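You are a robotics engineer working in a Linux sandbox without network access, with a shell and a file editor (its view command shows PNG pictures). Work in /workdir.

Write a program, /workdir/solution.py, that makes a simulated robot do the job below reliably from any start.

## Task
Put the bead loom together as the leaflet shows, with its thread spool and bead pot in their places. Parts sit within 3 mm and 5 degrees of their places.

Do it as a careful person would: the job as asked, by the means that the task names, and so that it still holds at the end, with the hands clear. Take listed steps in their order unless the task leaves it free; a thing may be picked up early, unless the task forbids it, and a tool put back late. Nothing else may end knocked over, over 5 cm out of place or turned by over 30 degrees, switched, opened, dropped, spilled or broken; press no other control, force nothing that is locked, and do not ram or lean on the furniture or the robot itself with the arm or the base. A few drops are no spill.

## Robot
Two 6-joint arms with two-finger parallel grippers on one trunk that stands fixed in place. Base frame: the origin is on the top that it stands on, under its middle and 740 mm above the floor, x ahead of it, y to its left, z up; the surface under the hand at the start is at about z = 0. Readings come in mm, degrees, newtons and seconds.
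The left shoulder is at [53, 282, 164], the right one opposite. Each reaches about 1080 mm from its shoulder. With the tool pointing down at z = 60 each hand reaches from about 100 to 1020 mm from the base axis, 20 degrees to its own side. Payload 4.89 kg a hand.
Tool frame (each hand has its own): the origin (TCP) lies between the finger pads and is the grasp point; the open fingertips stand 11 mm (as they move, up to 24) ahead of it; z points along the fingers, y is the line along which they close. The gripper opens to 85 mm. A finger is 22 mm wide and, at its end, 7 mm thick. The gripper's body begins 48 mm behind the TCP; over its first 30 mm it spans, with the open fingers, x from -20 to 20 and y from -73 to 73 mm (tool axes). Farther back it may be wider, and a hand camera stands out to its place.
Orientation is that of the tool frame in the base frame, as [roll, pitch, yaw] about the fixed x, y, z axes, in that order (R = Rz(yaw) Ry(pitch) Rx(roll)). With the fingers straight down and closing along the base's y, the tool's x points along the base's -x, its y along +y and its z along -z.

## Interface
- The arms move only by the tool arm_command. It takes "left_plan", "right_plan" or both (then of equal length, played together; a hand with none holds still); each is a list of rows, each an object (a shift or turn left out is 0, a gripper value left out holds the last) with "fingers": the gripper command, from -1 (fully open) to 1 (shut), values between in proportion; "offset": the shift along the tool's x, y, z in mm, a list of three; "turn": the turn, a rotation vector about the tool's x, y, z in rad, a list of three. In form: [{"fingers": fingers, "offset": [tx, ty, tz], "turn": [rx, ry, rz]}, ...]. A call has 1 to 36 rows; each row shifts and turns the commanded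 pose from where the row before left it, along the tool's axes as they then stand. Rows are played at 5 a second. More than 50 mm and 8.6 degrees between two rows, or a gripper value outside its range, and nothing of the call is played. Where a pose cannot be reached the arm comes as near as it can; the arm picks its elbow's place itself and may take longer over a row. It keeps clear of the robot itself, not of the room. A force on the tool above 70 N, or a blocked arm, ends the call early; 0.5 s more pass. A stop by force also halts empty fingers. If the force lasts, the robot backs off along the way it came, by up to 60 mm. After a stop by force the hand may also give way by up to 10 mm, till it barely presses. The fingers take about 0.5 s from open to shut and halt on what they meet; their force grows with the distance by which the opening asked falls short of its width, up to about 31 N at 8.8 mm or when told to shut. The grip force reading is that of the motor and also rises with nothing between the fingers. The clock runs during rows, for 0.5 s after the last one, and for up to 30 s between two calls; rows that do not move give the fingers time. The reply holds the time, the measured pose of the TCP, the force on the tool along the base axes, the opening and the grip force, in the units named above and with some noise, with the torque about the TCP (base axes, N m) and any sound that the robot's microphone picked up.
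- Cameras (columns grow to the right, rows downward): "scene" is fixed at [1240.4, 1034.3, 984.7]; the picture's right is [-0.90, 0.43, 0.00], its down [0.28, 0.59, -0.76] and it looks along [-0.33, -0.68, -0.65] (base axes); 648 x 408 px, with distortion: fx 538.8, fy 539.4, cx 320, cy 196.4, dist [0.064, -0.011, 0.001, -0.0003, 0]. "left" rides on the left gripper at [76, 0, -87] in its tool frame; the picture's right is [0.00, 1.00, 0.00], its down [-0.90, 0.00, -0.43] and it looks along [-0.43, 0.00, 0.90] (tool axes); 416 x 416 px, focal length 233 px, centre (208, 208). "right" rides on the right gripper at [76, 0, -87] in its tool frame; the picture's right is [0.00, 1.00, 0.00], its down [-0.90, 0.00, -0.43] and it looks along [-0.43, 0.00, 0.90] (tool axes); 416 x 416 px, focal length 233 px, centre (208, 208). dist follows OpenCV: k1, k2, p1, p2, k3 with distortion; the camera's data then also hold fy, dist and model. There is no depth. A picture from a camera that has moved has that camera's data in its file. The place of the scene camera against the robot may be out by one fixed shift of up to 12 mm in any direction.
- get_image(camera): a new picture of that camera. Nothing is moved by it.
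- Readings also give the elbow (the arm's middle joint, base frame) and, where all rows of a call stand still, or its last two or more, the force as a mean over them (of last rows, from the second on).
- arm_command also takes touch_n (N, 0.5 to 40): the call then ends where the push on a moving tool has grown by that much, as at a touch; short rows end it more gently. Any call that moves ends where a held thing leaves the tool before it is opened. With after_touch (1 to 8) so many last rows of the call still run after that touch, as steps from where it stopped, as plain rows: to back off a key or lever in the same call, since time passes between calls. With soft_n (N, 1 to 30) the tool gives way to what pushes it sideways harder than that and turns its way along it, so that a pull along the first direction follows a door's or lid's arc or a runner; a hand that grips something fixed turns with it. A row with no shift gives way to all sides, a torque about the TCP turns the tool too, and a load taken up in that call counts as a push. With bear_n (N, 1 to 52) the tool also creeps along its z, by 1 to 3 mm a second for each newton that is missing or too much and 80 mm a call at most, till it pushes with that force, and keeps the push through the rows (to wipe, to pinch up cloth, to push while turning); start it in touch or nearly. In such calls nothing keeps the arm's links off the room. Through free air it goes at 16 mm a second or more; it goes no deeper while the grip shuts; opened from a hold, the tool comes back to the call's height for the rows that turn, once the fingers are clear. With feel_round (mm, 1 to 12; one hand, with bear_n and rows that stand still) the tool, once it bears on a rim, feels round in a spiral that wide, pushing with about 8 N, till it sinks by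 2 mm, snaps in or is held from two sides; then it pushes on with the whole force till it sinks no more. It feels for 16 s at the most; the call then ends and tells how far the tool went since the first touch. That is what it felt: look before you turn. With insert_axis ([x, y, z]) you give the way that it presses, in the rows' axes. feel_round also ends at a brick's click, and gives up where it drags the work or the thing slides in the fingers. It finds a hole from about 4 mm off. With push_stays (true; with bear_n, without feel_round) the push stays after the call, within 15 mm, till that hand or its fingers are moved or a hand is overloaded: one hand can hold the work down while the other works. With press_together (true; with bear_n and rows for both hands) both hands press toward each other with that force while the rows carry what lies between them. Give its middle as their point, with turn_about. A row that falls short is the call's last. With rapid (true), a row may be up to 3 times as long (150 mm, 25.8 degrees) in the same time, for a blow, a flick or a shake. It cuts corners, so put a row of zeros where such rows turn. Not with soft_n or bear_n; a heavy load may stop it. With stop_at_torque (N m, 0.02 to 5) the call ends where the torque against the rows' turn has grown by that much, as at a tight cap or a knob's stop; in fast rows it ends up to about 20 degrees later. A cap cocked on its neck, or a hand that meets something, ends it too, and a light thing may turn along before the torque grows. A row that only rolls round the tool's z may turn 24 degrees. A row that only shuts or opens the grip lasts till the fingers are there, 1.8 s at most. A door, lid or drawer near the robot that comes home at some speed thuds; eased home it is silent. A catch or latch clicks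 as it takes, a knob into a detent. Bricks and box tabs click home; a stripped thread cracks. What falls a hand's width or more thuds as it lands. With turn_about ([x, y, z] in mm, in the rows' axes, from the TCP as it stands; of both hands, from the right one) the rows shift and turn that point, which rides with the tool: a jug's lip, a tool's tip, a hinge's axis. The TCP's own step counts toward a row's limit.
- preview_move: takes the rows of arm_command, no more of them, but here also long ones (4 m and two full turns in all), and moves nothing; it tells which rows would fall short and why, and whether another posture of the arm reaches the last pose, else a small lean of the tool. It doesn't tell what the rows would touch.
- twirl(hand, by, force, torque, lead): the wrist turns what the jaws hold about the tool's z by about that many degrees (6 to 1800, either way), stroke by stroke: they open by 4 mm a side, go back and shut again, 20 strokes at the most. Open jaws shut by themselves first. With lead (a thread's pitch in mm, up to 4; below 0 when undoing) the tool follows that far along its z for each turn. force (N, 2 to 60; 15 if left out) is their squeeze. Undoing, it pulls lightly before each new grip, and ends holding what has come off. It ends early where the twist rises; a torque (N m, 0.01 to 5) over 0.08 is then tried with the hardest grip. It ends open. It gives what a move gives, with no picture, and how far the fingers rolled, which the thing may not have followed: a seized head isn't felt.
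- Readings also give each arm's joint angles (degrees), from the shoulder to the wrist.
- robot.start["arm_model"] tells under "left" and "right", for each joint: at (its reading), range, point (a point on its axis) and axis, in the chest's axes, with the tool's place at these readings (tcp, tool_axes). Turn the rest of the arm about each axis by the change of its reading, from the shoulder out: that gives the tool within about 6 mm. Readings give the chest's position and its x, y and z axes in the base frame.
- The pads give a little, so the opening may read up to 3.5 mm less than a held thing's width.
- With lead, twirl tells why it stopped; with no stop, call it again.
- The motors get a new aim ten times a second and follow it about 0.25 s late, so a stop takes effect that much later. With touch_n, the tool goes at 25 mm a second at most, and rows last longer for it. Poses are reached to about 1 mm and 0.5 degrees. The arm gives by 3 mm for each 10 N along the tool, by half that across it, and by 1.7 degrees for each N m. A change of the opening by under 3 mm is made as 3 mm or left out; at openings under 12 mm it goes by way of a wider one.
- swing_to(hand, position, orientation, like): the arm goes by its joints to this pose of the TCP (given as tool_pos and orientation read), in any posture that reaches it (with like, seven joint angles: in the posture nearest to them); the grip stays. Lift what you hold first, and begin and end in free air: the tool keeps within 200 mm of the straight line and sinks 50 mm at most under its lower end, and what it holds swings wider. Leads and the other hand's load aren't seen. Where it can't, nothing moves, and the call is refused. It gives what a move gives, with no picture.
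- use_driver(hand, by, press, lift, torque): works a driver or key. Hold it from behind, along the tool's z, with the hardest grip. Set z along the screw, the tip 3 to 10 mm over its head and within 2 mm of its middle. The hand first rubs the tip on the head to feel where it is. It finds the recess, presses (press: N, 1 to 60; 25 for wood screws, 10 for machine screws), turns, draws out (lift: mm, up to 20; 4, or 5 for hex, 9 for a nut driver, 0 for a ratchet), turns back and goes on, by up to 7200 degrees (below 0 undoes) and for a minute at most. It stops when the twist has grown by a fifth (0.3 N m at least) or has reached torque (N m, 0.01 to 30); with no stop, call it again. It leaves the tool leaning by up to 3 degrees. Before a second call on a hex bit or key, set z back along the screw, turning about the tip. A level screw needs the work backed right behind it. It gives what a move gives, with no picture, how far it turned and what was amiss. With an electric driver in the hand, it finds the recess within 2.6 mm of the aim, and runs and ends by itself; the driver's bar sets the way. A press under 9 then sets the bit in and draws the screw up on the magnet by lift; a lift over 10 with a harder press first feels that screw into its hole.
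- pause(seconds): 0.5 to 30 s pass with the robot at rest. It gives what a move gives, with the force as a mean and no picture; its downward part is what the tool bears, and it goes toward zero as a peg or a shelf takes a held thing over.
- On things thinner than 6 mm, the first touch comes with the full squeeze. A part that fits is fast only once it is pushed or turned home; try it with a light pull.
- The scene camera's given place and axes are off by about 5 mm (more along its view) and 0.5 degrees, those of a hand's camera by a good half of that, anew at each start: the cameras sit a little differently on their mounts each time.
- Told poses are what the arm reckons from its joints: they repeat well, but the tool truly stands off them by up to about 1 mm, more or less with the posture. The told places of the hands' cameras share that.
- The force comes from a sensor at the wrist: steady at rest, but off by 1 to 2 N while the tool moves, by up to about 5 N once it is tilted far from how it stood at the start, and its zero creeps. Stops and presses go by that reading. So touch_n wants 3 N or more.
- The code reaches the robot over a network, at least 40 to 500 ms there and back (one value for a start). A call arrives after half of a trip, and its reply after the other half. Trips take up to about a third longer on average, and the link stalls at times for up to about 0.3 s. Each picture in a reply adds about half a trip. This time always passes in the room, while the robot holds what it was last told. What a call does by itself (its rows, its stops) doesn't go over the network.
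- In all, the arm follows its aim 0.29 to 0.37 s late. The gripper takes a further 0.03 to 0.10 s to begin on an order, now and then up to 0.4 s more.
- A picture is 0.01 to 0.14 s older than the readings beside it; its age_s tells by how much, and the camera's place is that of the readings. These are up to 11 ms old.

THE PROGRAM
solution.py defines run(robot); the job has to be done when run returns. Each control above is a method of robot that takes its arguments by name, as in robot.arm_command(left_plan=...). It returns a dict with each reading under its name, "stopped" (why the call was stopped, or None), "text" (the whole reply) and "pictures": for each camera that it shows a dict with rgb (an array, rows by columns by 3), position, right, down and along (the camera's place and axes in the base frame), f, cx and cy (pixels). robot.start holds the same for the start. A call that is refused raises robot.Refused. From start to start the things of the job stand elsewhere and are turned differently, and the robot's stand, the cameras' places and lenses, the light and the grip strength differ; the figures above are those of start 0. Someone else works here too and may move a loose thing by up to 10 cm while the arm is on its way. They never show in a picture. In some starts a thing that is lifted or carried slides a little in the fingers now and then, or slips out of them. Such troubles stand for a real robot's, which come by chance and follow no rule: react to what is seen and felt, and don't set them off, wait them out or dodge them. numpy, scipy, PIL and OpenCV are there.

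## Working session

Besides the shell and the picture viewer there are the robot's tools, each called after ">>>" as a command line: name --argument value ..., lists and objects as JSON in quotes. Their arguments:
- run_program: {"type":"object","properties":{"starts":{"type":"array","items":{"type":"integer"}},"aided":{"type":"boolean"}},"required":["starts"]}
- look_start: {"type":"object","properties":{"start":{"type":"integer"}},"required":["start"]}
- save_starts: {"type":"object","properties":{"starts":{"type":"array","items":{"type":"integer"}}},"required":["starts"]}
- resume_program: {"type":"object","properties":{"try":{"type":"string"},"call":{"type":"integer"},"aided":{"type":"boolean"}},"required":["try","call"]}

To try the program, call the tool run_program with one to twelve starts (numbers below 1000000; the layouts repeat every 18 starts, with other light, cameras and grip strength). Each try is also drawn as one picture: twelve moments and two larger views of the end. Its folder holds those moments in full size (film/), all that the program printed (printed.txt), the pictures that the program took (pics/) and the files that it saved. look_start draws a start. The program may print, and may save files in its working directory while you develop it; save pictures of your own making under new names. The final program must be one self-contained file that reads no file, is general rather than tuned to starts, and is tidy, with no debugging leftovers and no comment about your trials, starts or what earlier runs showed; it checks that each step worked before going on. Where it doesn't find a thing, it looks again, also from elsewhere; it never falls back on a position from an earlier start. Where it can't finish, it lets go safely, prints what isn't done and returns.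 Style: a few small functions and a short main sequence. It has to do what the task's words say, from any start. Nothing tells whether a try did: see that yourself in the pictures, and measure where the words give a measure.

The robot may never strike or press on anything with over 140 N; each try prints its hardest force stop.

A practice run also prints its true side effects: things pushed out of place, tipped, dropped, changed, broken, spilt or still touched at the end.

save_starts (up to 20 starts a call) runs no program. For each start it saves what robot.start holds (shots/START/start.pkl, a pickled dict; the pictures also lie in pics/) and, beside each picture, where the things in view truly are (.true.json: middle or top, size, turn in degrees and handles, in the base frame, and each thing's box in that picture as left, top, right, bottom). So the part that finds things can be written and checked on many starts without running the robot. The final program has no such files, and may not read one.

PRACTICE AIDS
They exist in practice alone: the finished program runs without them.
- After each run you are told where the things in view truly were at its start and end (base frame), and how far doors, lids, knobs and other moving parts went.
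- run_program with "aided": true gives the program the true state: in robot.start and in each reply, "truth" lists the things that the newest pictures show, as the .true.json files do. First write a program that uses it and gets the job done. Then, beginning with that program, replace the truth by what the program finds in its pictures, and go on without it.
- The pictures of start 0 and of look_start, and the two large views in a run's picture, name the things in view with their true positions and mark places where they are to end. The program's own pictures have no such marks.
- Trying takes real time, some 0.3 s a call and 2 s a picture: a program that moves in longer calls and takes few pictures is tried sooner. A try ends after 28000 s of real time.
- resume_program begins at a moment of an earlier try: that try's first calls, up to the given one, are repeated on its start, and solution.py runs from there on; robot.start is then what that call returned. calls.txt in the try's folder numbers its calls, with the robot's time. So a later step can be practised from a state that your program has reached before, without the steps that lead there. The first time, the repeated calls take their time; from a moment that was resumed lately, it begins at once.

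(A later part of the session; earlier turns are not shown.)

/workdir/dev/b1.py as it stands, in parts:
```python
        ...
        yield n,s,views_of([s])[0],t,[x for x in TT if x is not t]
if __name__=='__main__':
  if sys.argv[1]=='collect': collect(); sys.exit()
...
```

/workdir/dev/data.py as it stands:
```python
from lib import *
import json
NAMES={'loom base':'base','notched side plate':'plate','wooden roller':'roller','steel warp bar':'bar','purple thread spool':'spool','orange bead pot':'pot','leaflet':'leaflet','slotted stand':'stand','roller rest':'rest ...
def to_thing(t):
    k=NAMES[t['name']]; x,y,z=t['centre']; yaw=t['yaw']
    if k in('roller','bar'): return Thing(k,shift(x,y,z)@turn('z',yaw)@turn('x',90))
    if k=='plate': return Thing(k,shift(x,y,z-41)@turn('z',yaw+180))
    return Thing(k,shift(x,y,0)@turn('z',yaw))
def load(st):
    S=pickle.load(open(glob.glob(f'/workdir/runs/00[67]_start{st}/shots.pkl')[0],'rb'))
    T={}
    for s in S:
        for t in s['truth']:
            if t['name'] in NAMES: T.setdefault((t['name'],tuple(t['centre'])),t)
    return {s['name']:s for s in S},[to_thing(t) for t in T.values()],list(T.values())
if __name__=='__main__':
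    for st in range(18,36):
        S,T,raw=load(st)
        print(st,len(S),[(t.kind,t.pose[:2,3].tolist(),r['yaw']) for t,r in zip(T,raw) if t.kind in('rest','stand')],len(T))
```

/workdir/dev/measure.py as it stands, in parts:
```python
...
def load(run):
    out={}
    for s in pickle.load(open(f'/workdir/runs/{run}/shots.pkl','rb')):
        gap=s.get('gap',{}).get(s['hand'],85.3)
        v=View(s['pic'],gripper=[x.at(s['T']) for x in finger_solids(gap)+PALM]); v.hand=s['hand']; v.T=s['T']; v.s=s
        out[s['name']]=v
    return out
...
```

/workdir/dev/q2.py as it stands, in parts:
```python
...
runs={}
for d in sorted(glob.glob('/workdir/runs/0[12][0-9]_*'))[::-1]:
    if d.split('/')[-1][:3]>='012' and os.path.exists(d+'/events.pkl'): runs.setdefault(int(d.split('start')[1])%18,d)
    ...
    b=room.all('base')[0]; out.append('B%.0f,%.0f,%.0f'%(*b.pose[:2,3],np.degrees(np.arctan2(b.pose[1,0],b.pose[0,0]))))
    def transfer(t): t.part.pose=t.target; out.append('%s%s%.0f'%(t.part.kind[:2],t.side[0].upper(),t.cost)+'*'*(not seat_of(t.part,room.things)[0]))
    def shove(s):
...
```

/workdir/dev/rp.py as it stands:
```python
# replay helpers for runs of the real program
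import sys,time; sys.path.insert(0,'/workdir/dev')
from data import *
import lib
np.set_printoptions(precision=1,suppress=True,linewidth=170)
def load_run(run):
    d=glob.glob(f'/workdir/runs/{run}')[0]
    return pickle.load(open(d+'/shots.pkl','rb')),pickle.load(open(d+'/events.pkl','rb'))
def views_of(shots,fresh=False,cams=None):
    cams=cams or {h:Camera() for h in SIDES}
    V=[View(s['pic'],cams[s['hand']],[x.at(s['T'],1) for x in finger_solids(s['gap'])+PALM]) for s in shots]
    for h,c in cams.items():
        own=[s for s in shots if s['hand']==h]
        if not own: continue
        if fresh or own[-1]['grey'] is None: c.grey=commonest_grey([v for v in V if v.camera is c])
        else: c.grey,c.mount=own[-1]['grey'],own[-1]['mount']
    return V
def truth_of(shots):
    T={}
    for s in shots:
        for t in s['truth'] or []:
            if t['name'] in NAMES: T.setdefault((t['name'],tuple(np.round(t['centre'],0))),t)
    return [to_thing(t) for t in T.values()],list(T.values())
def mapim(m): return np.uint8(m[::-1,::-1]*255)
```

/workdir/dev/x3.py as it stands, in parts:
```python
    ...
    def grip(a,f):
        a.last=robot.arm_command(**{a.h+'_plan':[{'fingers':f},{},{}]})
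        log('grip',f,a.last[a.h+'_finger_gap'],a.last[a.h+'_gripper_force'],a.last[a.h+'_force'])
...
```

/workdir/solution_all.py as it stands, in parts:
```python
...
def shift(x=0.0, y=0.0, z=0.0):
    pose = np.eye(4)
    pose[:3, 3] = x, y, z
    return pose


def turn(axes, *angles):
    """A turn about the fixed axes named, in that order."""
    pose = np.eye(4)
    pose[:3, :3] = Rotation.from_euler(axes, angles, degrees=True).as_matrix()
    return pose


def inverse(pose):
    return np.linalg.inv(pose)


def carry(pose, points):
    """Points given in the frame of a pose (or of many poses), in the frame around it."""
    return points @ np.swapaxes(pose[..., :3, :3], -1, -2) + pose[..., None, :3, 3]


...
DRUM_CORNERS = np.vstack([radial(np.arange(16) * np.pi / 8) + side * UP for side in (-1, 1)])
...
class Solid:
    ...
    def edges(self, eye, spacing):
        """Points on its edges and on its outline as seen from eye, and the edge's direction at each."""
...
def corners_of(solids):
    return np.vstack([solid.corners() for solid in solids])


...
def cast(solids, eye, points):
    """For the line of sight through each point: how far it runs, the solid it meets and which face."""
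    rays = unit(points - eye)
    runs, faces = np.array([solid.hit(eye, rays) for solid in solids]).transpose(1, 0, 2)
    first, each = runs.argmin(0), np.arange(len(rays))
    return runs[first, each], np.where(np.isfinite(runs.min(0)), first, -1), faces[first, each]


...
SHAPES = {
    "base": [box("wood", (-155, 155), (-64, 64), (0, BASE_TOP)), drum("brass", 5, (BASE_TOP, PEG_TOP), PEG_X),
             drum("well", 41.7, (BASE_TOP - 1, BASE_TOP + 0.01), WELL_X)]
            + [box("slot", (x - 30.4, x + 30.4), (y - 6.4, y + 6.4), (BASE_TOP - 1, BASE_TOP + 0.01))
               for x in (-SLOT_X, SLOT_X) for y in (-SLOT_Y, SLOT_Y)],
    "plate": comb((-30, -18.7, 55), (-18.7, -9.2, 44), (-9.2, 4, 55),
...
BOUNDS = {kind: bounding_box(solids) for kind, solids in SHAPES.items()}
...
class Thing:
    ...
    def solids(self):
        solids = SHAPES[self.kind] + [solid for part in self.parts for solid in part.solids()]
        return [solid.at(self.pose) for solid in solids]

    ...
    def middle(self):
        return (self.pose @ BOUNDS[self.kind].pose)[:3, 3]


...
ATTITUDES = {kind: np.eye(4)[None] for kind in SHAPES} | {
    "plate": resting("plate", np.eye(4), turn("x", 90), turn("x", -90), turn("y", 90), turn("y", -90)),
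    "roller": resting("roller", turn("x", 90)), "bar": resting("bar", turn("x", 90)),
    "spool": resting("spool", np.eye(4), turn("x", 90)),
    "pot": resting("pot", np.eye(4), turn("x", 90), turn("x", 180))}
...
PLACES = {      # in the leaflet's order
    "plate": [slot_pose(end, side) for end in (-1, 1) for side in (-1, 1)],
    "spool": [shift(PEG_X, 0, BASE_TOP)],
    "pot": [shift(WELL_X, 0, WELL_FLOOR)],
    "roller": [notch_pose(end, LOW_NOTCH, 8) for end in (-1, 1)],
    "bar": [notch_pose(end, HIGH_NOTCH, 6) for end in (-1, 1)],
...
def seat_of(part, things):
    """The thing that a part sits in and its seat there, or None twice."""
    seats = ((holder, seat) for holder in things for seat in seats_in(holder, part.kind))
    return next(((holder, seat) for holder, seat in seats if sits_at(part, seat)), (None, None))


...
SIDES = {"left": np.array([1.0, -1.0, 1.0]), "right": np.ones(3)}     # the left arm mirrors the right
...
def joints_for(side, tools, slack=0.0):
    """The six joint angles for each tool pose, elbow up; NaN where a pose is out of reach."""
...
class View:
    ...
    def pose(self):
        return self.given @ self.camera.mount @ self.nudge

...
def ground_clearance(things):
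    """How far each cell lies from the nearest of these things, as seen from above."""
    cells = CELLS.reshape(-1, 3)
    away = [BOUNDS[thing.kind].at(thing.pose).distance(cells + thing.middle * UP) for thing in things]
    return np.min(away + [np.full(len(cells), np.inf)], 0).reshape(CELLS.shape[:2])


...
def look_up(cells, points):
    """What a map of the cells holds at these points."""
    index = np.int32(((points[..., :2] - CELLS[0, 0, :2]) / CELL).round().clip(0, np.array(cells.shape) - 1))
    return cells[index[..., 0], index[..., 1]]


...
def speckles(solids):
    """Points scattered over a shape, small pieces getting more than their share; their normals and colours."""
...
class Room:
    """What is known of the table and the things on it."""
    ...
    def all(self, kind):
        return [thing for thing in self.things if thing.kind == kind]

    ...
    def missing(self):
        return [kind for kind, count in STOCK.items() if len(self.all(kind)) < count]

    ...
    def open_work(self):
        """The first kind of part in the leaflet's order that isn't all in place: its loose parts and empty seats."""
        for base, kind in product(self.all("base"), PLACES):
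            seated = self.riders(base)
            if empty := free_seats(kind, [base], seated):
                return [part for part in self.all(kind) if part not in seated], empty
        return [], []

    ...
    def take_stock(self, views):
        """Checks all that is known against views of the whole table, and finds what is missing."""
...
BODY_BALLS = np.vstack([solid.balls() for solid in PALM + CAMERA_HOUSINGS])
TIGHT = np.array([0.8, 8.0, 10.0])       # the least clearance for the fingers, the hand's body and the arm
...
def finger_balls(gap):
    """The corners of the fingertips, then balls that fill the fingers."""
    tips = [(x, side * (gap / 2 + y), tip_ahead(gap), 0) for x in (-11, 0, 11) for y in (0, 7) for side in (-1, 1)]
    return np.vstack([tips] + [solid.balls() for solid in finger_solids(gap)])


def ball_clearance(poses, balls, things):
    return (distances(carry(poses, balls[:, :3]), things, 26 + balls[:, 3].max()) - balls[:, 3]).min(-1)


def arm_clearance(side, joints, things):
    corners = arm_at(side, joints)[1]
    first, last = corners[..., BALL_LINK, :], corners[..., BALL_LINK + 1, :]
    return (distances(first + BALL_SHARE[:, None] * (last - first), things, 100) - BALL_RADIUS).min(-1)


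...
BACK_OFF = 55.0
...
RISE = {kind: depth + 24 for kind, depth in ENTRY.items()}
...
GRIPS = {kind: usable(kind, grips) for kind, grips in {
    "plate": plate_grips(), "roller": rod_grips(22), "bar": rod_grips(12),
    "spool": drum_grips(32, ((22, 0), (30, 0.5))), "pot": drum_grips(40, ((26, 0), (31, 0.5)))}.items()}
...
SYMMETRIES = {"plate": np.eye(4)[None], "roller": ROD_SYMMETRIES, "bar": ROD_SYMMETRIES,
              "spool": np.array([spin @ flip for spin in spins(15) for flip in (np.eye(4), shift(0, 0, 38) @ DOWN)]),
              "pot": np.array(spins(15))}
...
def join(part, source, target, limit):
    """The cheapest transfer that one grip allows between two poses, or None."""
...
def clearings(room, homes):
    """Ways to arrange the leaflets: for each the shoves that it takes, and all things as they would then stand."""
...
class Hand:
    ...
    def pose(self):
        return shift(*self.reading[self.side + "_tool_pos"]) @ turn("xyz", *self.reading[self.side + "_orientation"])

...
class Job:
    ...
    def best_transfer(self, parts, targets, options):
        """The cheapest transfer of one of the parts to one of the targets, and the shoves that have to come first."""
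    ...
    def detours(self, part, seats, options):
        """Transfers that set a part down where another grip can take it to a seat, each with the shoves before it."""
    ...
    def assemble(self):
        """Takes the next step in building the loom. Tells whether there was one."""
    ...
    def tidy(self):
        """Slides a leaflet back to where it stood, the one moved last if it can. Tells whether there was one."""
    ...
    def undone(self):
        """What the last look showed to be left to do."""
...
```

View /workdir/v/a.png

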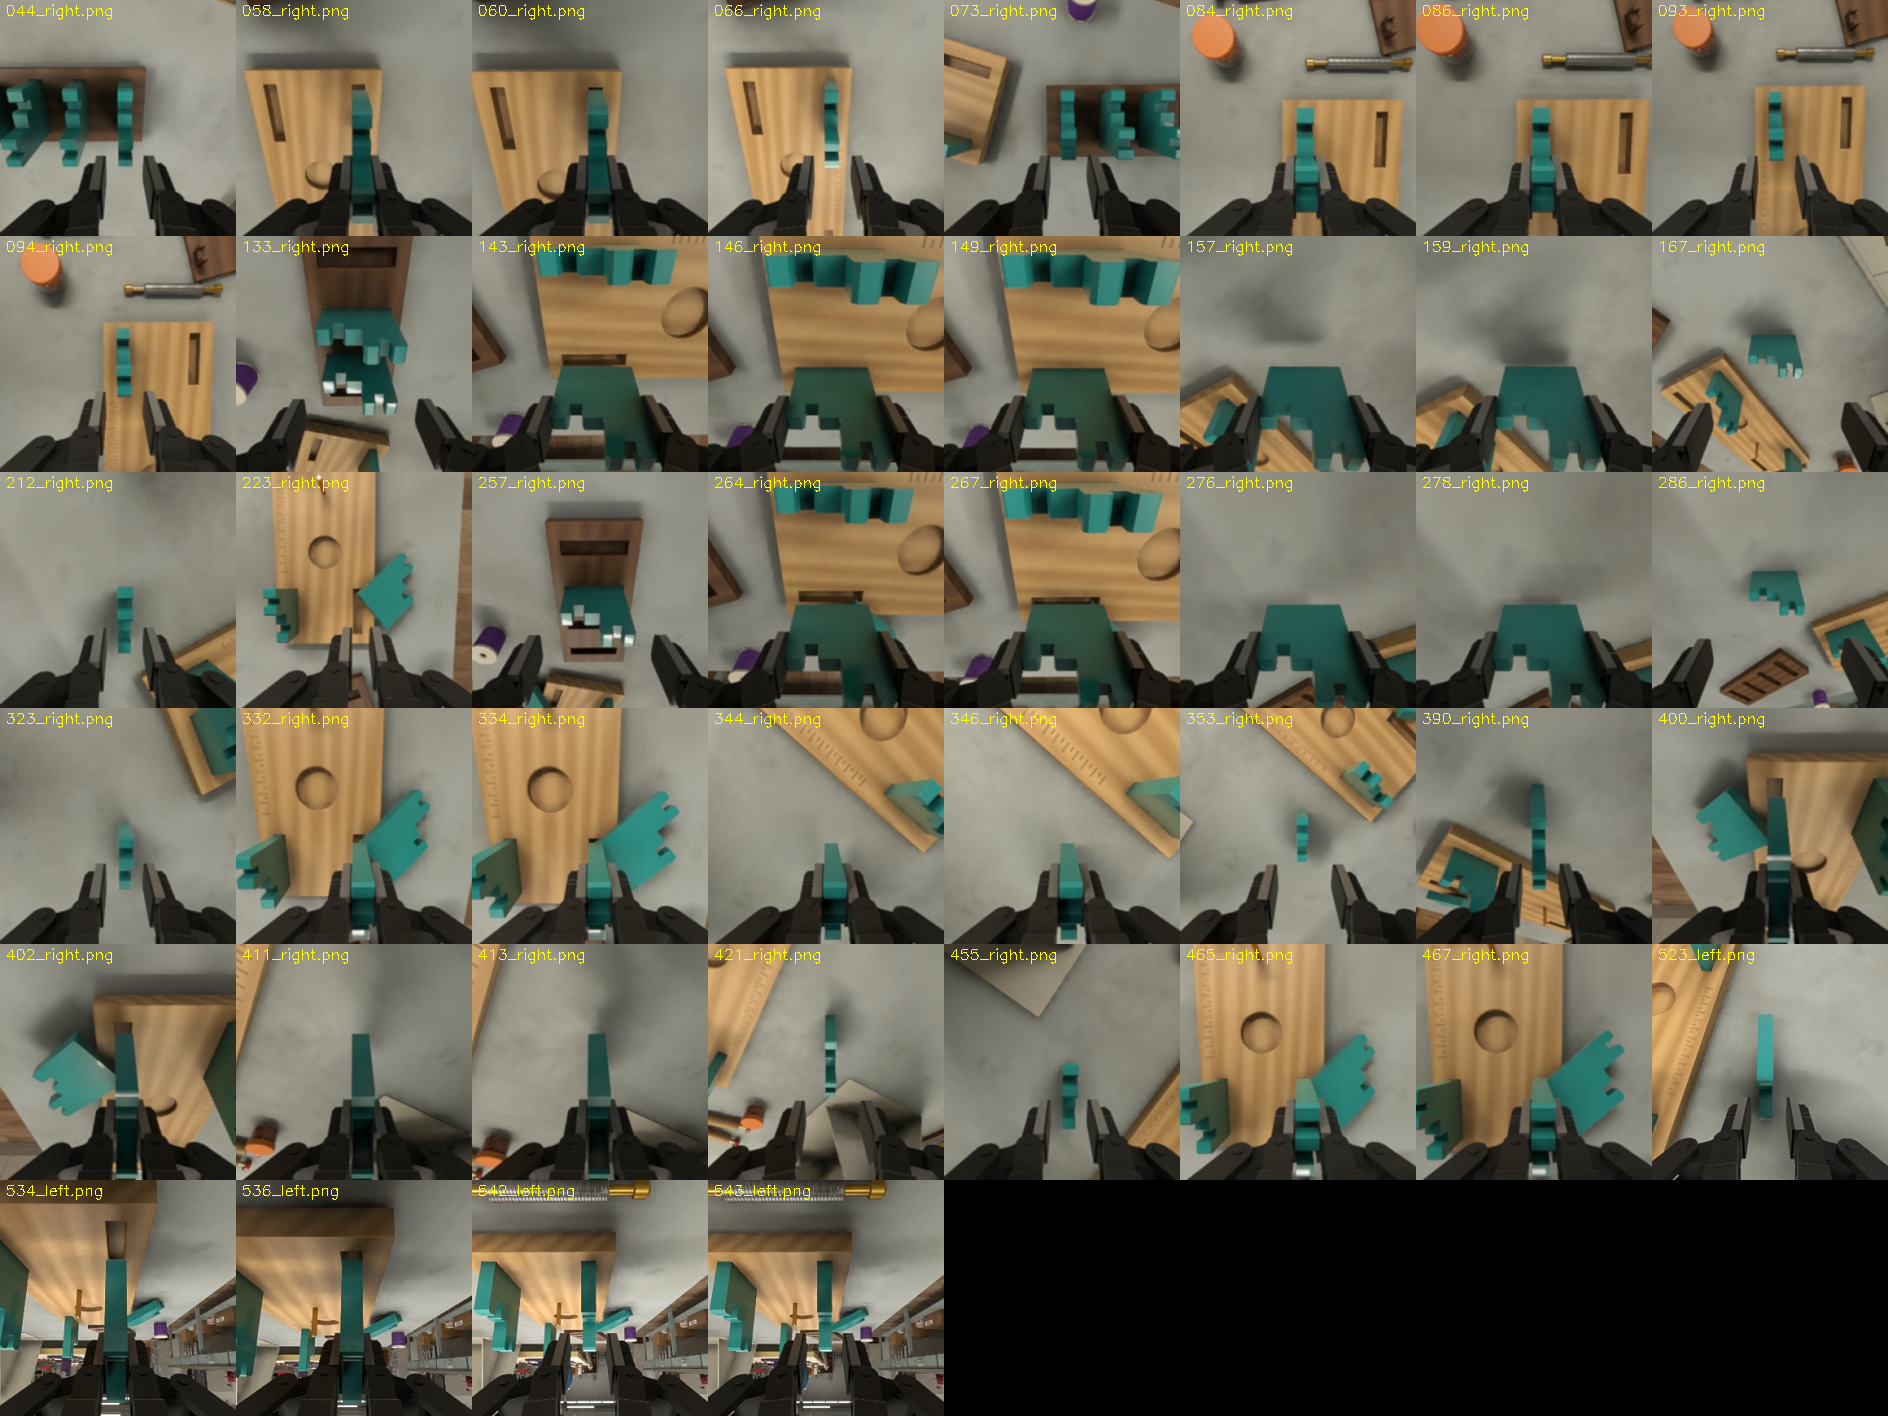

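```bash
cd /workdir; export OMP_NUM_THREADS=1; cat runs/026_start184/pics/543_left.json; echo; cat >> dev/rp.py <<'EOF'
import json
def shots_from_pics(run,lo,hi):
    """Shots of an unlogged run, from its saved pictures; the fingers are taken to be shut."""
    out=[]
    for f in sorted(glob.glob(f'/workdir/runs/{run}/pics/*.png')):
        n,h=os.path.basename(f)[:-4].split('_')[:2]
        if h=='scene' or not lo<=int(n)<=hi: continue
        j=json.load(open(f[:-4]+'.json')); j['rgb']=cv2.imread(f)[:,:,::-1].copy()
        C=shift(*j['position']); C[:3,:3]=Rotation.from_matrix(np.stack([j['right'],j['down'],j['along']],1)).as_matrix()
        M=shift(76,0,-87); M[:3,:3]=Rotation.from_matrix(np.array([[0,1,0],[-.9,0,-.43],[-.43,0,.9]]).T).as_matrix()
        out.append(dict(hand=h,pic=j,T=C@inverse(M),gap=0,truth=None,grey=None,name=n))
    return out
EOF
cat > dev/f184.py <<'EOF'
import sys; sys.path.insert(0,'/workdir/dev')
from rp import *
lib.note=lambda *a:None
S=shots_from_pics('026_start184',1,40)+shots_from_pics('026_start184',544,575); print([s['name'] for s in S])
V=views_of(S,fresh=True); room=Room(); room.take_stock(V[:14]); print(room.missing())
room.take_stock(V[14:])
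for t in room.things: print(t.kind,t.middle.round(),Rotation.from_matrix(t.pose[:3,:3]).as_euler('xyz',degrees=True).round())
pickle.dump(([(t.kind,t.pose) for t in room.things],room.top,room.ground),open('/tmp/r184.pkl','wb'))
EOF
python3 dev/f184.py
```

```text
{"position": [917.1, 261.7, 102.4], "right": [1.0, -0.0068, 0.0062], "down": [-0.0078, -0.2645, 0.9644], "along": [-0.0049, -0.9644, -0.2645], "f": 232.6, "cx": 208.0, "cy": 208.0, "age_s": 0.103}
['003', '006', '008', '011', '013', '016', '019', '024', '027', '029', '032', '034', '037', '040', '546', '548', '550', '553', '555', '557', '559', '563', '565', '567', '569', '571']
[]
base [875. -14.  26.] [  0.   0. -90.]
leaflet [407. 551. 124.] [ 0.  0. 20.]
leaflet [553. 234. 124.] [  0.   0. -90.]
rest [944. 292.  12.] [  0.   0. 105.]
stand [ 912. -318.    7.] [  0.   0. 107.]
plate [ 833. -126.   49.] [ 0.  0. 90.]
plate [833.  98.  49.] [  0.   0. -90.]
plate [917.  98.  49.] [  0.   0. -90.]
plate [ 969. -101.   16.] [105. -11. 126.]
spool [1024. -231.   19.] [  0.   0. 152.]
pot [746. 198.  18.] [  0.   0. 132.]
roller [792. 266.  12.] [90.  0. 98.]
roller [793. 336.  12.] [90.  0. 78.]
bar [893. 182.   6.] [90.  0. 90.]
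bar [867. 439.   6.] [ 90.   0. -73.]
```

```bash
cd /workdir; export OMP_NUM_THREADS=1; cat > dev/g184.py <<'EOF'
import sys; sys.path.insert(0,'/workdir/dev')
from rp import *
lib.note=lambda *a:None
T,top,ground=pickle.load(open('/tmp/r184.pkl','rb')); things=[Thing(*t) for t in T]; del things[1]
part=[t for t in things if t.kind=='plate'][3]; others=[t for t in things if t is not part and t.kind!='leaflet']
print(part.pose, corners_of(part.solids())[:,2].min())
for g in GRIPS['plate']:
    tool=part.pose@g.tool; tilt=np.degrees(np.arccos(-tool[2,2]))
    if tilt>75 or g.width<20: continue
    st=np.array([tool,tool@shift(0,0,-55),shift(0,0,36)@tool])
    print(g.width,g.tool[:3,3],'tilt %.0f'%tilt,tool[:3,2]*10,'reach',[np.isfinite(joints_for(s,st)).all(1)*1 for s in SIDES],'fing %.1f body %.1f'%(ball_clearance(st,finger_balls(g.opening),others).min(),ball_clearance(st,BODY_BALLS,others).min()))
EOF
python3 dev/g184.py; ls dev; cat dev/force.py
```

```text
[[  -0.6    0.3    0.7  937.8]
 [   0.8    0.     0.6 -125.6]
 [   0.2    0.9   -0.3   26.7]
 [   0.     0.     0.     1. ]] 0.424804692372696
60 [-0.  10.1 44. ] tilt 18 [-3.2 -0.1 -9.5] reach [array([0, 0, 0]), array([0, 0, 0])] fing -0.5 body 66.6
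60 [-0.  15.1 44. ] tilt 18 [-3.2 -0.1 -9.5] reach [array([0, 0, 0]), array([0, 0, 0])] fing 4.2 body 71.5
60 [-0.  10.1 28. ] tilt 18 [-3.2 -0.1 -9.5] reach [array([0, 0, 0]), array([0, 0, 0])] fing 0.0 body 64.2
60 [-0.  15.1 28. ] tilt 18 [-3.2 -0.1 -9.5] reach [array([0, 0, 0]), array([0, 0, 0])] fing 5.0 body 69.2
60 [-0.  10.  45.8] tilt 27 [-4.4 -1.2 -8.9] reach [array([0, 0, 0]), array([0, 0, 0])] fing -2.0 body 62.0
60 [-0.  16.7 45.8] tilt 27 [-4.4 -1.2 -8.9] reach [array([0, 0, 0]), array([0, 0, 0])] fing 4.5 body 68.4
60 [-0.  10.  29.8] tilt 27 [-4.4 -1.2 -8.9] reach [array([0, 0, 0]), array([0, 0, 0])] fing -1.2 body 65.5
60 [-0.  16.7 29.8] tilt 27 [-4.4 -1.2 -8.9] reach [array([0, 0, 0]), array([0, 0, 0])] fing 4.9 body 72.6
60 [-0.   9.5 47.5] tilt 37 [-5.5 -2.2 -8. ] reach [array([0, 0, 0]), array([0, 0, 0])] fing -3.1 body 55.4
60 [-0.  17.7 47.5] tilt 37 [-5.5 -2.2 -8. ] reach [array([0, 0, 0]), array([0, 0, 0])] fing 4.7 body 63.2
60 [-0.   9.5 31.5] tilt 37 [-5.5 -2.2 -8. ] reach [array([0, 0, 0]), array([0, 0, 0])] fing -2.3 body 59.6
60 [-0.  17.7 31.5] tilt 37 [-5.5 -2.2 -8. ] reach [array([0, 0, 0]), array([0, 0, 0])] fing 4.9 body 67.4
60 [-0.   8.8 49.1] tilt 46 [-6.5 -3.2 -6.9] reach [array([0, 0, 0]), array([0, 0, 0])] fing -4.0 body 42.9
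60 [-0.  18.1 49.1] tilt 46 [-6.5 -3.2 -6.9] reach [array([0, 0, 0]), array([0, 0, 0])] fing 4.8 body 51.7
60 [-0.   8.8 33.1] tilt 46 [-6.5 -3.2 -6.9] reach [array([0, 0, 0]), array([0, 0, 0])] fing -3.8 body 47.0
60 [-0.  18.1 33.1] tilt 46 [-6.5 -3.2 -6.9] reach [array([0, 0, 0]), array([0, 0, 0])] fing 4.9 body 55.8
60 [-0.   7.7 50.5] tilt 56 [-7.2 -4.  -5.6] reach [array([0, 0, 0]), array([0, 0, 0])] fing -4.5 body 24.3
60 [-0.  17.7 50.5] tilt 56 [-7.2 -4.  -5.6] reach [array([0, 0, 0]), array([0, 0, 0])] fing 4.9 body 33.8
60 [-0.   7.7 34.5] tilt 56 [-7.2 -4.  -5.6] reach [array([0, 0, 0]), array([0, 0, 0])] fing -4.3 body 28.5
60 [-0.  17.7 34.5] tilt 56 [-7.2 -4.  -5.6] reach [array([0, 0, 0]), array([0, 0, 0])] fing 4.2 body 37.9
60 [-0.   6.5 51.7] tilt 66 [-7.8 -4.8 -4.1] reach [array([0, 0, 0]), array([0, 0, 0])] fing -4.7 body 5.0
60 [-0.  16.7 51.7] tilt 66 [-7.8 -4.8 -4.1] reach [array([0, 0, 0]), array([0, 0, 0])] fing 5.0 body 14.7
60 [-0.   6.5 35.7] tilt 66 [-7.8 -4.8 -4.1] reach [array([0, 0, 0]), array([0, 0, 0])] fing -4.5 body 9.2
60 [-0.  16.7 35.7] tilt 66 [-7.8 -4.8 -4.1] reach [array([0, 0, 0]), array([0, 0, 0])] fing 3.9 body 18.9
60 [-0.  10.1 44. ] tilt 18 [-3.2 -0.1 -9.5] reach [array([0, 0, 0]), array([0, 0, 0])] fing -0.5 body 66.6
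60 [-0.  15.1 44. ] tilt 18 [-3.2 -0.1 -9.5] reach [array([0, 0, 0]), array([0, 0, 0])] fing 4.2 body 71.5
60 [-0.  10.1 28. ] tilt 18 [-3.2 -0.1 -9.5] reach [array([0, 0, 0]), array([0, 0, 0])] fing 0.0 body 64.2
60 [-0.  15.1 28. ] tilt 18 [-3.2 -0.1 -9.5] reach [array([0, 0, 0]), array([0, 0, 0])] fing 5.0 body 69.2
60 [-0.  10.  45.8] tilt 27 [-4.4 -1.2 -8.9] reach [array([0, 0, 0]), array([0, 0, 0])] fing -2.0 body 62.0
60 [-0.  16.7 45.8] tilt 27 [-4.4 -1.2 -8.9] reach [array([0, 0, 0]), array([0, 0, 0])] fing 4.5 body 68.4
60 [-0.  10.  29.8] tilt 27 [-4.4 -1.2 -8.9] reach [array([0, 0, 0]), array([0, 0, 0])] fing -1.2 body 65.5
60 [-0.  16.7 29.8] tilt 27 [-4.4 -1.2 -8.9] reach [array([0, 0, 0]), array([0, 0, 0])] fing 4.9 body 72.6
60 [-0.   9.5 47.5] tilt 37 [-5.5 -2.2 -8. ] reach [array([0, 0, 0]), array([0, 0, 0])] fing -3.1 body 41.4
60 [-0.  17.7 47.5] tilt 37 [-5.5 -2.2 -8. ] reach [array([0, 0, 0]), array([0, 0, 0])] fing 4.7 body 49.2
60 [-0.   9.5 31.5] tilt 37 [-5.5 -2.2 -8. ] reach [array([0, 0, 0]), array([0, 0, 0])] fing -2.3 body 45.5
60 [-0.  17.7 31.5] tilt 37 [-5.5 -2.2 -8. ] reach [array([0, 0, 0]), array([0, 0, 0])] fing 4.9 body 53.3
60 [-0.   8.8 49.1] tilt 46 [-6.5 -3.2 -6.9] reach [array([0, 0, 0]), array([0, 0, 0])] fing -4.0 body 19.1
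60 [-0.  18.1 49.1] tilt 46 [-6.5 -3.2 -6.9] reach [array([0, 0, 0]), array([0, 0, 0])] fing 4.8 body 27.9
60 [-0.   8.8 33.1] tilt 46 [-6.5 -3.2 -6.9] reach [array([0, 0, 0]), array([0, 0, 0])] fing -3.8 body 23.2
60 [-0.  18.1 33.1] tilt 46 [-6.5 -3.2 -6.9] reach [array([0, 0, 0]), array([0, 0, 0])] fing 4.9 body 32.1
60 [-0.   7.7 50.5] tilt 56 [-7.2 -4.  -5.6] reach [array([0, 0, 0]), array([0, 0, 0])] fing -4.5 body -3.8
60 [-0.  17.7 50.5] tilt 56 [-7.2 -4.  -5.6] reach [array([0, 0, 0]), array([0, 0, 0])] fing 4.9 body 5.6
60 [-0.   7.7 34.5] tilt 56 [-7.2 -4.  -5.6] reach [array([0, 0, 0]), array([0, 0, 0])] fing -4.3 body 0.3
60 [-0.  17.7 34.5] tilt 56 [-7.2 -4.  -5.6] reach [array([0, 0, 0]), array([0, 0, 0])] fing 4.2 body 9.8
60 [-0.   6.5 51.7] tilt 66 [-7.8 -4.8 -4.1] reach [array([0, 0, 0]), array([0, 0, 0])] fing -4.7 body -26.7
60 [-0.  16.7 51.7] tilt 66 [-7.8 -4.8 -4.1] reach [array([0, 0, 0]), array([0, 0, 0])] fing 5.0 body -17.0
60 [-0.   6.5 35.7] tilt 66 [-7.8 -4.8 -4.1] reach [array([0, 0, 0]), array([0, 0, 0])] fing -4.5 body -22.5
60 [-0.  16.7 35.7] tilt 66 [-7.8 -4.8 -4.1] reach [array([0, 0, 0]), array([0, 0, 0])] fing 3.9 body -12.9
a1.py
a2.py
a3.py
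b.sh
b1.py
b2.py
build.sh
c1.py
c2.py
chk.py
cover.py
data.py
dry.py
e1.py
f1.py
f184.py
f2.py
f3.py
f4.py
force.py
g1.py
g184.py
h1.py
k0.py
k1.py
l1.py
lg.py
lib.py
m1.py
m2.py
measure.py
p1.py
p2.py
p3.py
p4.py
p5.py
p6.py
p7.py
p8.py
p9.py
pics.py
q1.py
q2.py
r1.py
r2.py
rect.py
rp.py
s1.py
sheet.py
sv.py
t1.py
t2.py
w1.py
w2.py
w3.py
x1.py
x2.py
x3.py
x4.py
x5.py
y1.py
y2.py
z.py

# ---- practice only: exercise the recovery paths
DROPS={'plate':1,'spool':1,'pot':1}; NOGO={'plate':3,'spool':1,'pot':1,'roller':1}
_isdown=Job.is_down
def is_down(self,hand,height):
    k=hand.held.kind; NOGO[k]=NOGO.get(k,0)-1
    return NOGO[k]!=0 and _isdown(self,hand,height)
Job.is_down=is_down
_follow=Hand.follow
def follow(self,poses,stride,**o):
    if self.held and stride==32:
        k=self.held.kind; DROPS[k]=DROPS.get(k,0)-1
        if DROPS[k]==0:
            _follow(self,poses[:max(2,len(poses)//2)],stride); note('FORCED DROP',k,self.held.pose)
            self.command([{'fingers':-0.6,'offset':[8,8,0]},{'offset':[8,8,0]},{'offset':[8,8,0]},{},{}]); self.set_gap(0)
    return _follow(self,poses,stride,**o)
Hand.follow=follow
```

```bash
cd /workdir; export OMP_NUM_THREADS=1; cat > dev/mc0.py <<'EOF'
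# record the state before each transfer in a plan-only rehearsal of each layout
import sys; sys.path.insert(0,'/workdir/dev')
from rp import *
lib.note=lambda *a:None
runs={}
for d in sorted(glob.glob('/workdir/runs/0[12][0-9]_*'))[::-1]:
    if d.split('/')[-1][:3]>='012' and os.path.exists(d+'/events.pkl'): runs.setdefault(int(d.split('start')[1])%18,d)
class R: start={}
os.makedirs('/workdir/dev/mc',exist_ok=True)
for lay,d in sorted(runs.items()):
    if not eval(sys.argv[1]): continue
    E=pickle.load(open(d+'/events.pkl','rb')); e=[e for e in E if e['tag']=='survey' and len(e['things'])==15][0]
    job=Job(R); room=job.room; room.things=[Thing(*t) for t in e['things']]; room.top,room.ground=e['top'],e['ground']; out=[]; t0=time.time(); states=[]
    def transfer(t):
        states.append(dict(things=[(x.kind,x.pose) for x in room.things],i=room.things.index(t.part),source=t.source,target=t.target,side=t.side,grip=(t.grip.tool,t.grip.width,t.grip.opening),homes={room.things.index(l):h for l,h in job.homes.items()}))
        t.part.pose=t.target; out.append('%s%s%.0f'%(t.part.kind[:2],t.side[0].upper(),t.cost)+'*'*(not seat_of(t.part,room.things)[0])+'w'*(t.grip.width>50))
    def shove(s): job.homes.setdefault(s.leaflet,s.leaflet.pose); s.leaflet.pose=s.way[-1]; out.append('['+s.side[0]+']')
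    job.transfer,job.shove=transfer,shove
    for _ in range(30):
        if not job.assemble(): break
    for _ in range(10):
        if not job.tidy(): break
    if len(sys.argv)>2: pickle.dump((states,room.top,room.ground),open(f'/workdir/dev/mc/s{lay}.pkl','wb'))
    print(lay,' '.join(out),job.undone() or '','%.0fs'%(time.time()-t0),flush=True)
EOF
(python3 dev/mc0.py 'lay%2==0' save > /tmp/a0.txt 2>&1 &) ; (python3 dev/mc0.py 'lay%2==1' save > /tmp/a1.txt 2>&1 &); 
cat > dev/mc1.py <<'EOF'
# sample falls: a part comes to rest near the line from its source to its target
import sys; sys.path.insert(0,'/workdir/dev')
from rp import *
def heights(things,centre,r=80):
    g=np.stack(np.meshgrid(np.arange(-r,r+1.),np.arange(-r,r+1.),indexing='ij'),-1).reshape(-1,2)+centre
    eye=np.r_[centre,1e6]; solids=[s for t in things if t.kind!='leaflet' for s in t.solids()]
    P=np.c_[g,np.zeros(len(g))]; run=cast(solids,eye,P)[0]; H=np.where(np.isfinite(run),np.linalg.norm(P-eye,axis=1)-run,0)
    return ndimage.maximum_filter(H.reshape(2*r+1,-1),2)
def dense(kind):
    P=[s.edges(np.array([1e3,700,300]),3)[0] for s in SHAPES[kind]]+[corners_of(SHAPES[kind]),speckles(SHAPES[kind])[0]]
    for s in SHAPES[kind]:
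        if s.round: P+=[carry(s.pose,(DRUM_CORNERS*[1,1,f])*s.half) for f in np.linspace(0,1,8)]
        else: P+=[carry(s.pose,np.stack(np.meshgrid(*[np.linspace(-h,h,int(h/1.5)+2) for h in s.half]),-1).reshape(-1,3))]
    return np.vstack(P)-BOUNDS[kind].pose[:3,3]
DENSE={k:dense(k) for k in PLACES}
def fall(kind,xy,things,rng):
    H=heights(things,xy); P=DENSE[kind]
    att={'plate':[1,2,1,2,1,2,1,2,3,4],'spool':[0,1,1],'pot':[0,1,1,2]}.get(kind,[0])
    R=(turn('z',rng.uniform(0,360))@ATTITUDES[kind][rng.choice(att)])[:3,:3]
    def z(R):
        Q=P@R.T; ij=np.int32(Q[:,:2].round()+80).clip(0,160); return (H[ij[:,0],ij[:,1]]-Q[:,2]).max()
    best=z(R)
    for sc in np.r_[np.full(400,.04),np.full(200,.01)]:
        R2=Rotation.from_rotvec(np.r_[rng.normal(size=2)*sc,0]).as_matrix()@R; h=z(R2)
        if h<best-1e-3: best,R=h,R2
    pose=np.eye(4); pose[:3,:3]=R; pose[:3,3]=np.r_[xy,best]-R@BOUNDS[kind].pose[:3,3]; return pose,best
if __name__=='__main__':
    rng=np.random.default_rng(1); cases=[]
    for lay in range(18):
        states,top,ground=pickle.load(open(f'/workdir/dev/mc/s{lay}.pkl','rb'))
        for n,s in enumerate(states):
            things=[Thing(*t) for t in s['things']]; part=things[s['i']]; others=[t for t in things if t is not part]
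            for rep in range(2):
                for _ in range(50):
                    u=rng.uniform(); xy=((1-u)*s['source']+u*s['target'])[:2,3]+rng.normal(size=2)*(30 if part.kind=='plate' else 42)
                    if xy[0]>1040 or look_up(ground_clearance([t for t in others if t.kind=='leaflet']),xy)<45: continue
                    pose,h=fall(part.kind,xy,others,rng)
                    if h<48: cases.append((lay,n,part.kind,pose)); break
    pickle.dump(cases,open('/workdir/dev/mc/cases.pkl','wb')); print(len(cases))
EOF
cat > dev/mc2.py <<'EOF'
# can the planner get a fallen part into a seat?
import sys; sys.path.insert(0,'/workdir/dev')
from rp import *
lib.note=lambda *a:None
exec(os.environ.get('PRE','pass'),lib.__dict__)
class R: start={}
cases=pickle.load(open('/workdir/dev/mc/cases.pkl','rb'))
def setup(k):
    lay,n,kind,pose=cases[k]; states,top,ground=pickle.load(open(f'/workdir/dev/mc/s{lay}.pkl','rb')); s=states[n]
    job=Job(R); room=job.room; room.things=[Thing(*t) for t in s['things']]; room.top,room.ground=top,ground
    job.homes={room.things[i]:h for i,h in s['homes'].items()}; part=room.things[s['i']]; part.pose=pose; return job,part
if __name__=='__main__':
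  for k,(lay,n,kind,pose) in enumerate(cases):
    if not eval(sys.argv[1]): continue
    job,part=setup(k); room=job.room; t0=time.time(); seats=room.open_work()[1]; res='FAIL'
    for options in ([([],room.things)],None):
        options=options or clearings(room,job.homes)
        t=job.best_transfer([part],seats,options)[0]
        if t: res='direct %.0f'%t.cost; break
    else:
        d=next(job.detours(part,seats,options),None)
        if d: res='detour %.0f'%d[0].cost
    ax=pose[:3,{'plate':1}.get(kind,2)]
    print(k,lay,n,kind,part.middle.round(),'ax %.0f'%np.degrees(np.arccos(abs(ax[2]))),res,'%.0fs'%(time.time()-t0),flush=True)
EOF
sleep 520; cat /tmp/a0.txt /tmp/a1.txt
```

```text
0 plR0 plR0 plR1 [r] plR4w spR2 poR2 roR2 [l] roL12 baL4 baL9 [l] [r]  56s
2 plR0 [r] plR2 plR4w [l] plR5w spR0 poL0 roL1 roL9 baL4 baL6 [l] [r]  54s
4 plR0 plR3 plR3w [l] [l] plR5w spR1 poR0 roL2 [l] roL3 baL4 baL5 [r] [l]  66s
6 plR0 plR0 plR0 [l] [r] plR1 spR0 poL1 roR7 [r] roL9* roL1 baL4 [l] baL8 [r]  85s
8 plR0 plR0 [l] [l] plR3 plR5 spR1 poL2 roL1 [r] roL7 baL4 baL6 [r] [l]  58s
10 plR0 plR0 plR8 [l] [l] plR3 spR1 poR0 roL4 [r] roL3 baL3 [l] baL8 [r]  64s
12 plR0 plR0 plR3 [r] plR4 spR0 poL2 roL1 [l] roL3 baL4 baL4 [l] [r]  43s
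14 plR0 [l] plL3 plL5 [l] plR4w spR1 poL0 roL1 [r] roL2 baL4 baL4 [r] [l]  54s
16 plR0 plR1 plR1 [l] [l] plR1 spR1 [r] poL1 roL1 roL2 baL4 baL4 [r] [l]  37s
1 plR0 plR0 plR2 [r] plR1 spR0 poL2 [l] roL1 roL9 baL4 baL5 [l] [r]  46s
3 plR0 plR0 plR1 [r] plR4w spR0 poR1 roL3 roR6 baL4 [l] baL5 [l] [r]  56s
5 plR0 plR1 plR3w [l] [l] plR4w spL0 poL0 [l] roL1 roL5 baL4 baL8 [l]  55s
7 plR0 plR0 plR0 plR4 spR0 poR0 [l] roL1 roL7 baL5 baL8 [l]  39s
9 plR0 plR1 plR2 [r] plR6w spR0 poR2 roL2 [l] roL6 baL4 baL4 [l] [r]  47s
11 plR0 plR0 plR1 plR2 [r] spR1 poR0 roL3 [l] roL6 [l] baL4 [l] baR18 [l] [r]  70s
13 plR0 plR0 plR1 plR4 spR2 [l] poL1 roL1 roL11* roR4 baL4 baL6 [l]  57s
15 plR0 plR0 plR2 plR4 spR0 [l] poL0 roL4 roL15 baL5 [l] baL6  45s
17 plR1 [r] plR4w plR5w [l] plL6w spR1 poR1 roL2 roR2 baL4 baL9 [l] [r]  55s
```

```bash
cd /workdir; export OMP_NUM_THREADS=1; time python3 dev/mc1.py; cp -r src /tmp/src_025; (python3 dev/mc2.py 'k%2==0' > /tmp/b0.txt 2>&1 &) ; (python3 dev/mc2.py 'k%2==1' > /tmp/b1.txt 2>&1 &); sleep 420; cat /tmp/b0.txt /tmp/b1.txt | awk '{print $4, $(NF-1)=="FAIL"?"FAIL":$(NF-2)}' | sort | uniq -c; grep -h FAIL /tmp/b0.txt /tmp/b1.txt
```

```text
364
      1 bar FAIL
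     23 bar direct
     26 plate FAIL
     16 plate detour
     12 plate direct
      3 pot FAIL
      6 pot detour
      4 pot direct
      1 roller FAIL
     26 roller direct
      2 spool FAIL
      3 spool detour
      8 spool direct
2 0 1 plate [ 820. -349.   21.] ax 0 FAIL 6s
6 0 3 plate [914.   1.  23.] ax 33 FAIL 7s
20 1 0 plate [ 817. -226.   33.] ax 33 FAIL 6s
24 1 2 plate [849. -61.  21.] ax 31 FAIL 8s
26 1 3 plate [828.  15.  26.] ax 0 FAIL 7s
30 1 5 pot [732.  95.  40.] ax 88 FAIL 23s
42 2 1 plate [ 789. -105.   17.] ax 22 FAIL 5s
60 3 0 plate [ 944. -317.   42.] ax 53 FAIL 6s
64 3 2 plate [809. -37.  26.] ax 0 FAIL 8s
70 3 5 pot [868. -40.  38.] ax 0 FAIL 11s
84 4 2 plate [ 871. -214.   17.] ax 13 FAIL 7s
86 4 3 plate [937.  16.  26.] ax 0 FAIL 7s
88 4 4 spool [ 993. -211.   16.] ax 90 FAIL 7s
120 6 0 plate [ 868. -254.   21.] ax 30 FAIL 5s
122 6 1 plate [ 864. -339.   25.] ax 35 FAIL 4s
142 7 0 plate [ 933. -371.   42.] ax 52 FAIL 5s
144 7 1 plate [ 921. -401.   41.] ax 36 FAIL 3s
148 7 3 plate [ 908. -108.   23.] ax 25 FAIL 3s
1 0 0 plate [ 846. -286.   28.] ax 54 FAIL 8s
3 0 1 plate [ 853. -307.   30.] ax 50 FAIL 8s
7 0 3 plate [ 822. -210.   29.] ax 60 FAIL 9s
25 1 2 plate [ 853. -133.   45.] ax 90 FAIL 7s
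27 1 3 plate [861. -59.  17.] ax 22 FAIL 7s
31 1 5 pot [777. 156.  40.] ax 88 FAIL 24s
41 2 0 plate [ 849. -163.   18.] ax 26 FAIL 7s
47 2 3 plate [918. 149.  26.] ax 0 FAIL 7s
55 2 7 roller [992.  -9.  12.] ax 90 FAIL 32s
61 3 0 plate [ 924. -238.   36.] ax 64 FAIL 7s
65 3 2 plate [1010. -340.   38.] ax 59 FAIL 5s
67 3 3 plate [ 977. -334.   21.] ax 0 FAIL 5s
89 4 4 spool [996. -44.  16.] ax 90 FAIL 6s
99 4 9 bar [946.  79.  23.] ax 72 FAIL 193s
101 5 0 plate [ 858. -324.   35.] ax 29 FAIL 7s
real	2m14.835s
user	2m7.147s
sys	0m6.155s
```

```bash
cd /workdir; export OMP_NUM_THREADS=1; cat > dev/mc3.py <<'EOF'
import sys; sys.path.insert(0,'/workdir/dev')
from mc2 import *
def why(k):
    job,part=setup(k); room=job.room; kind=part.kind
    others=[t for t in room.things if t is not part]; nol=[t for t in others if t.kind!='leaflet']
    G=lib.GRIPS[kind]; cnt=np.zeros(6,int); bestf=-99
    for g in G:
        tools=part.pose@SYMMETRIES[kind]@g.tool; tools=tools[-tools[:,2,2]>np.cos(np.radians(75))]
        if not len(tools): continue
        st=np.stack([tools,tools@shift(0,0,-BACK_OFF),shift(0,0,RISE[kind])@tools],1)
        f=ball_clearance(st,finger_balls(g.opening),nol).min(1); b=ball_clearance(st,BODY_BALLS,nol).min(1); bestf=max(bestf,f.max())
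        ok=(f>TIGHT[0]); cnt[0]+=len(ok); cnt[1]+=ok.sum(); ok&=b>TIGHT[1]; cnt[2]+=ok.sum()
        for side in SIDES:
            J=joints_for(side,st[ok]); J=J[np.isfinite(J).all((1,2))]; cnt[3]+=len(J)
            if len(J): cnt[4]+=(arm_clearance(side,J,nol).min(1)>10).sum(); cnt[5]+=(arm_clearance(side,J,others).min(1)>10).sum()
    print(k,kind,part.middle.round(),'up',(part.pose[2,:3]*10).round(),'all,fing,body,reach,arm,leaf',cnt,'bestf %.1f'%bestf)
for k in map(int,sys.argv[1:]): why(k)
EOF
python3 dev/mc3.py $(grep -h FAIL /tmp/b0.txt /tmp/b1.txt | awk '{print $1}' | sort -n | head -60)
```

```text
1 plate [ 846. -286.   28.] up [-8. -6.  0.] all,fing,body,reach,arm,leaf [248   0   0   0   0   0] bestf -7.0
2 plate [ 820. -349.   21.] up [ 0. 10.  0.] all,fing,body,reach,arm,leaf [62  0  0  0  0  0] bestf -6.6
3 plate [ 853. -307.   30.] up [-8. -6. -1.] all,fing,body,reach,arm,leaf [216   0   0   0   0   0] bestf -3.5
6 plate [914.   1.  23.] up [ 5. -8. -2.] all,fing,body,reach,arm,leaf [144  12   7   0   0   0] bestf 2.5
7 plate [ 822. -210.   29.] up [ 9. -5.  0.] all,fing,body,reach,arm,leaf [232   0   0   0   0   0] bestf -5.7
20 plate [ 817. -226.   33.] up [ 4.  8. -4.] all,fing,body,reach,arm,leaf [120   0   0   0   0   0] bestf -3.9
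24 plate [849. -61.  21.] up [-5.  9.  0.] all,fing,body,reach,arm,leaf [206   0   0   0   0   0] bestf -2.8
25 plate [ 853. -133.   45.] up [-10.  -0.  -0.] all,fing,body,reach,arm,leaf [192  16  16   0   0   0] bestf 3.6
26 plate [828.  15.  26.] up [ 0. 10.  0.] all,fing,body,reach,arm,leaf [62 18 17 29 29 17] bestf 5.9
27 plate [861. -59.  17.] up [-4. -9. -0.] all,fing,body,reach,arm,leaf [182   0   0   0   0   0] bestf 0.3
30 pot [732.  95.  40.] up [-1. 10.  0.] all,fing,body,reach,arm,leaf [1032    0    0    0    0    0] bestf -0.2
31 pot [777. 156.  40.] up [ 1. 10.  0.] all,fing,body,reach,arm,leaf [1016    0    0    0    0    0] bestf -4.2
41 plate [ 849. -163.   18.] up [-4.  9. -0.] all,fing,body,reach,arm,leaf [206   0   0   0   0   0] bestf -6.9
42 plate [ 789. -105.   17.] up [-4. -9.  0.] all,fing,body,reach,arm,leaf [182   0   0   0   0   0] bestf 0.3
47 plate [918. 149.  26.] up [-0. 10. -0.] all,fing,body,reach,arm,leaf [62 36 30  8  8  8] bestf 5.9
55 roller [992.  -9.  12.] up [ 0. 10.  0.] all,fing,body,reach,arm,leaf [15660  2874  2442     0     0     0] bestf 9.6
60 plate [ 944. -317.   42.] up [ 5. -6. -6.] all,fing,body,reach,arm,leaf [72  4  4  0  0  0] bestf 2.2
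61 plate [ 924. -238.   36.] up [-9. -4. -0.] all,fing,body,reach,arm,leaf [240   0   0   0   0   0] bestf -4.3
64 plate [809. -37.  26.] up [ 0. 10.  0.] all,fing,body,reach,arm,leaf [62 26 26 16 16 12] bestf 5.9
65 plate [1010. -340.   38.] up [-0.  5. -9.] all,fing,body,reach,arm,leaf [16 16 12  0  0  0] bestf 17.7
67 plate [ 977. -334.   21.] up [  0. -10.   0.] all,fing,body,reach,arm,leaf [62 36 32  0  0  0] bestf 5.9
70 pot [868. -40.  38.] up [  0.   0. -10.] all,fing,body,reach,arm,leaf [960   0   0   0   0   0] bestf -2.8
84 plate [ 871. -214.   17.] up [-2. 10.  1.] all,fing,body,reach,arm,leaf [66  0  0  0  0  0] bestf -2.7
86 plate [937.  16.  26.] up [  0. -10.   0.] all,fing,body,reach,arm,leaf [62 36 30  0  0  0] bestf 5.9
88 spool [ 993. -211.   16.] up [ 1. 10.  0.] all,fing,body,reach,arm,leaf [2040  112  112    0    0    0] bestf 5.8
89 spool [996. -44.  16.] up [ 1. 10.  0.] all,fing,body,reach,arm,leaf [2032  110  110    0    0    0] bestf 5.9
99 bar [946.  79.  23.] up [-7.  7.  3.] all,fing,body,reach,arm,leaf [15540  1326  1201     0     0     0] bestf 7.7
101 plate [ 858. -324.   35.] up [-5. -9. -0.] all,fing,body,reach,arm,leaf [206   8   7   0   0   0] bestf 2.2
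107 plate [866.  40.  37.] up [ 2. -9. -4.] all,fing,body,reach,arm,leaf [40 30 27  0  0  0] bestf 10.7
120 plate [ 868. -254.   21.] up [ 5.  9. -1.] all,fing,body,reach,arm,leaf [172   0   0   0   0   0] bestf -0.1
122 plate [ 864. -339.   25.] up [-6. -8.  1.] all,fing,body,reach,arm,leaf [230   0   0   0   0   0] bestf -0.5
142 plate [ 933. -371.   42.] up [-8. -6. -0.] all,fing,body,reach,arm,leaf [248   0   0   0   0   0] bestf -1.1
144 plate [ 921. -401.   41.] up [ 2. -8. -5.] all,fing,body,reach,arm,leaf [40 40 35  0  0  0] bestf 19.4
148 plate [ 908. -108.   23.] up [-0. -9. -4.] all,fing,body,reach,arm,leaf [48 38 29  0  0  0] bestf 10.6
```

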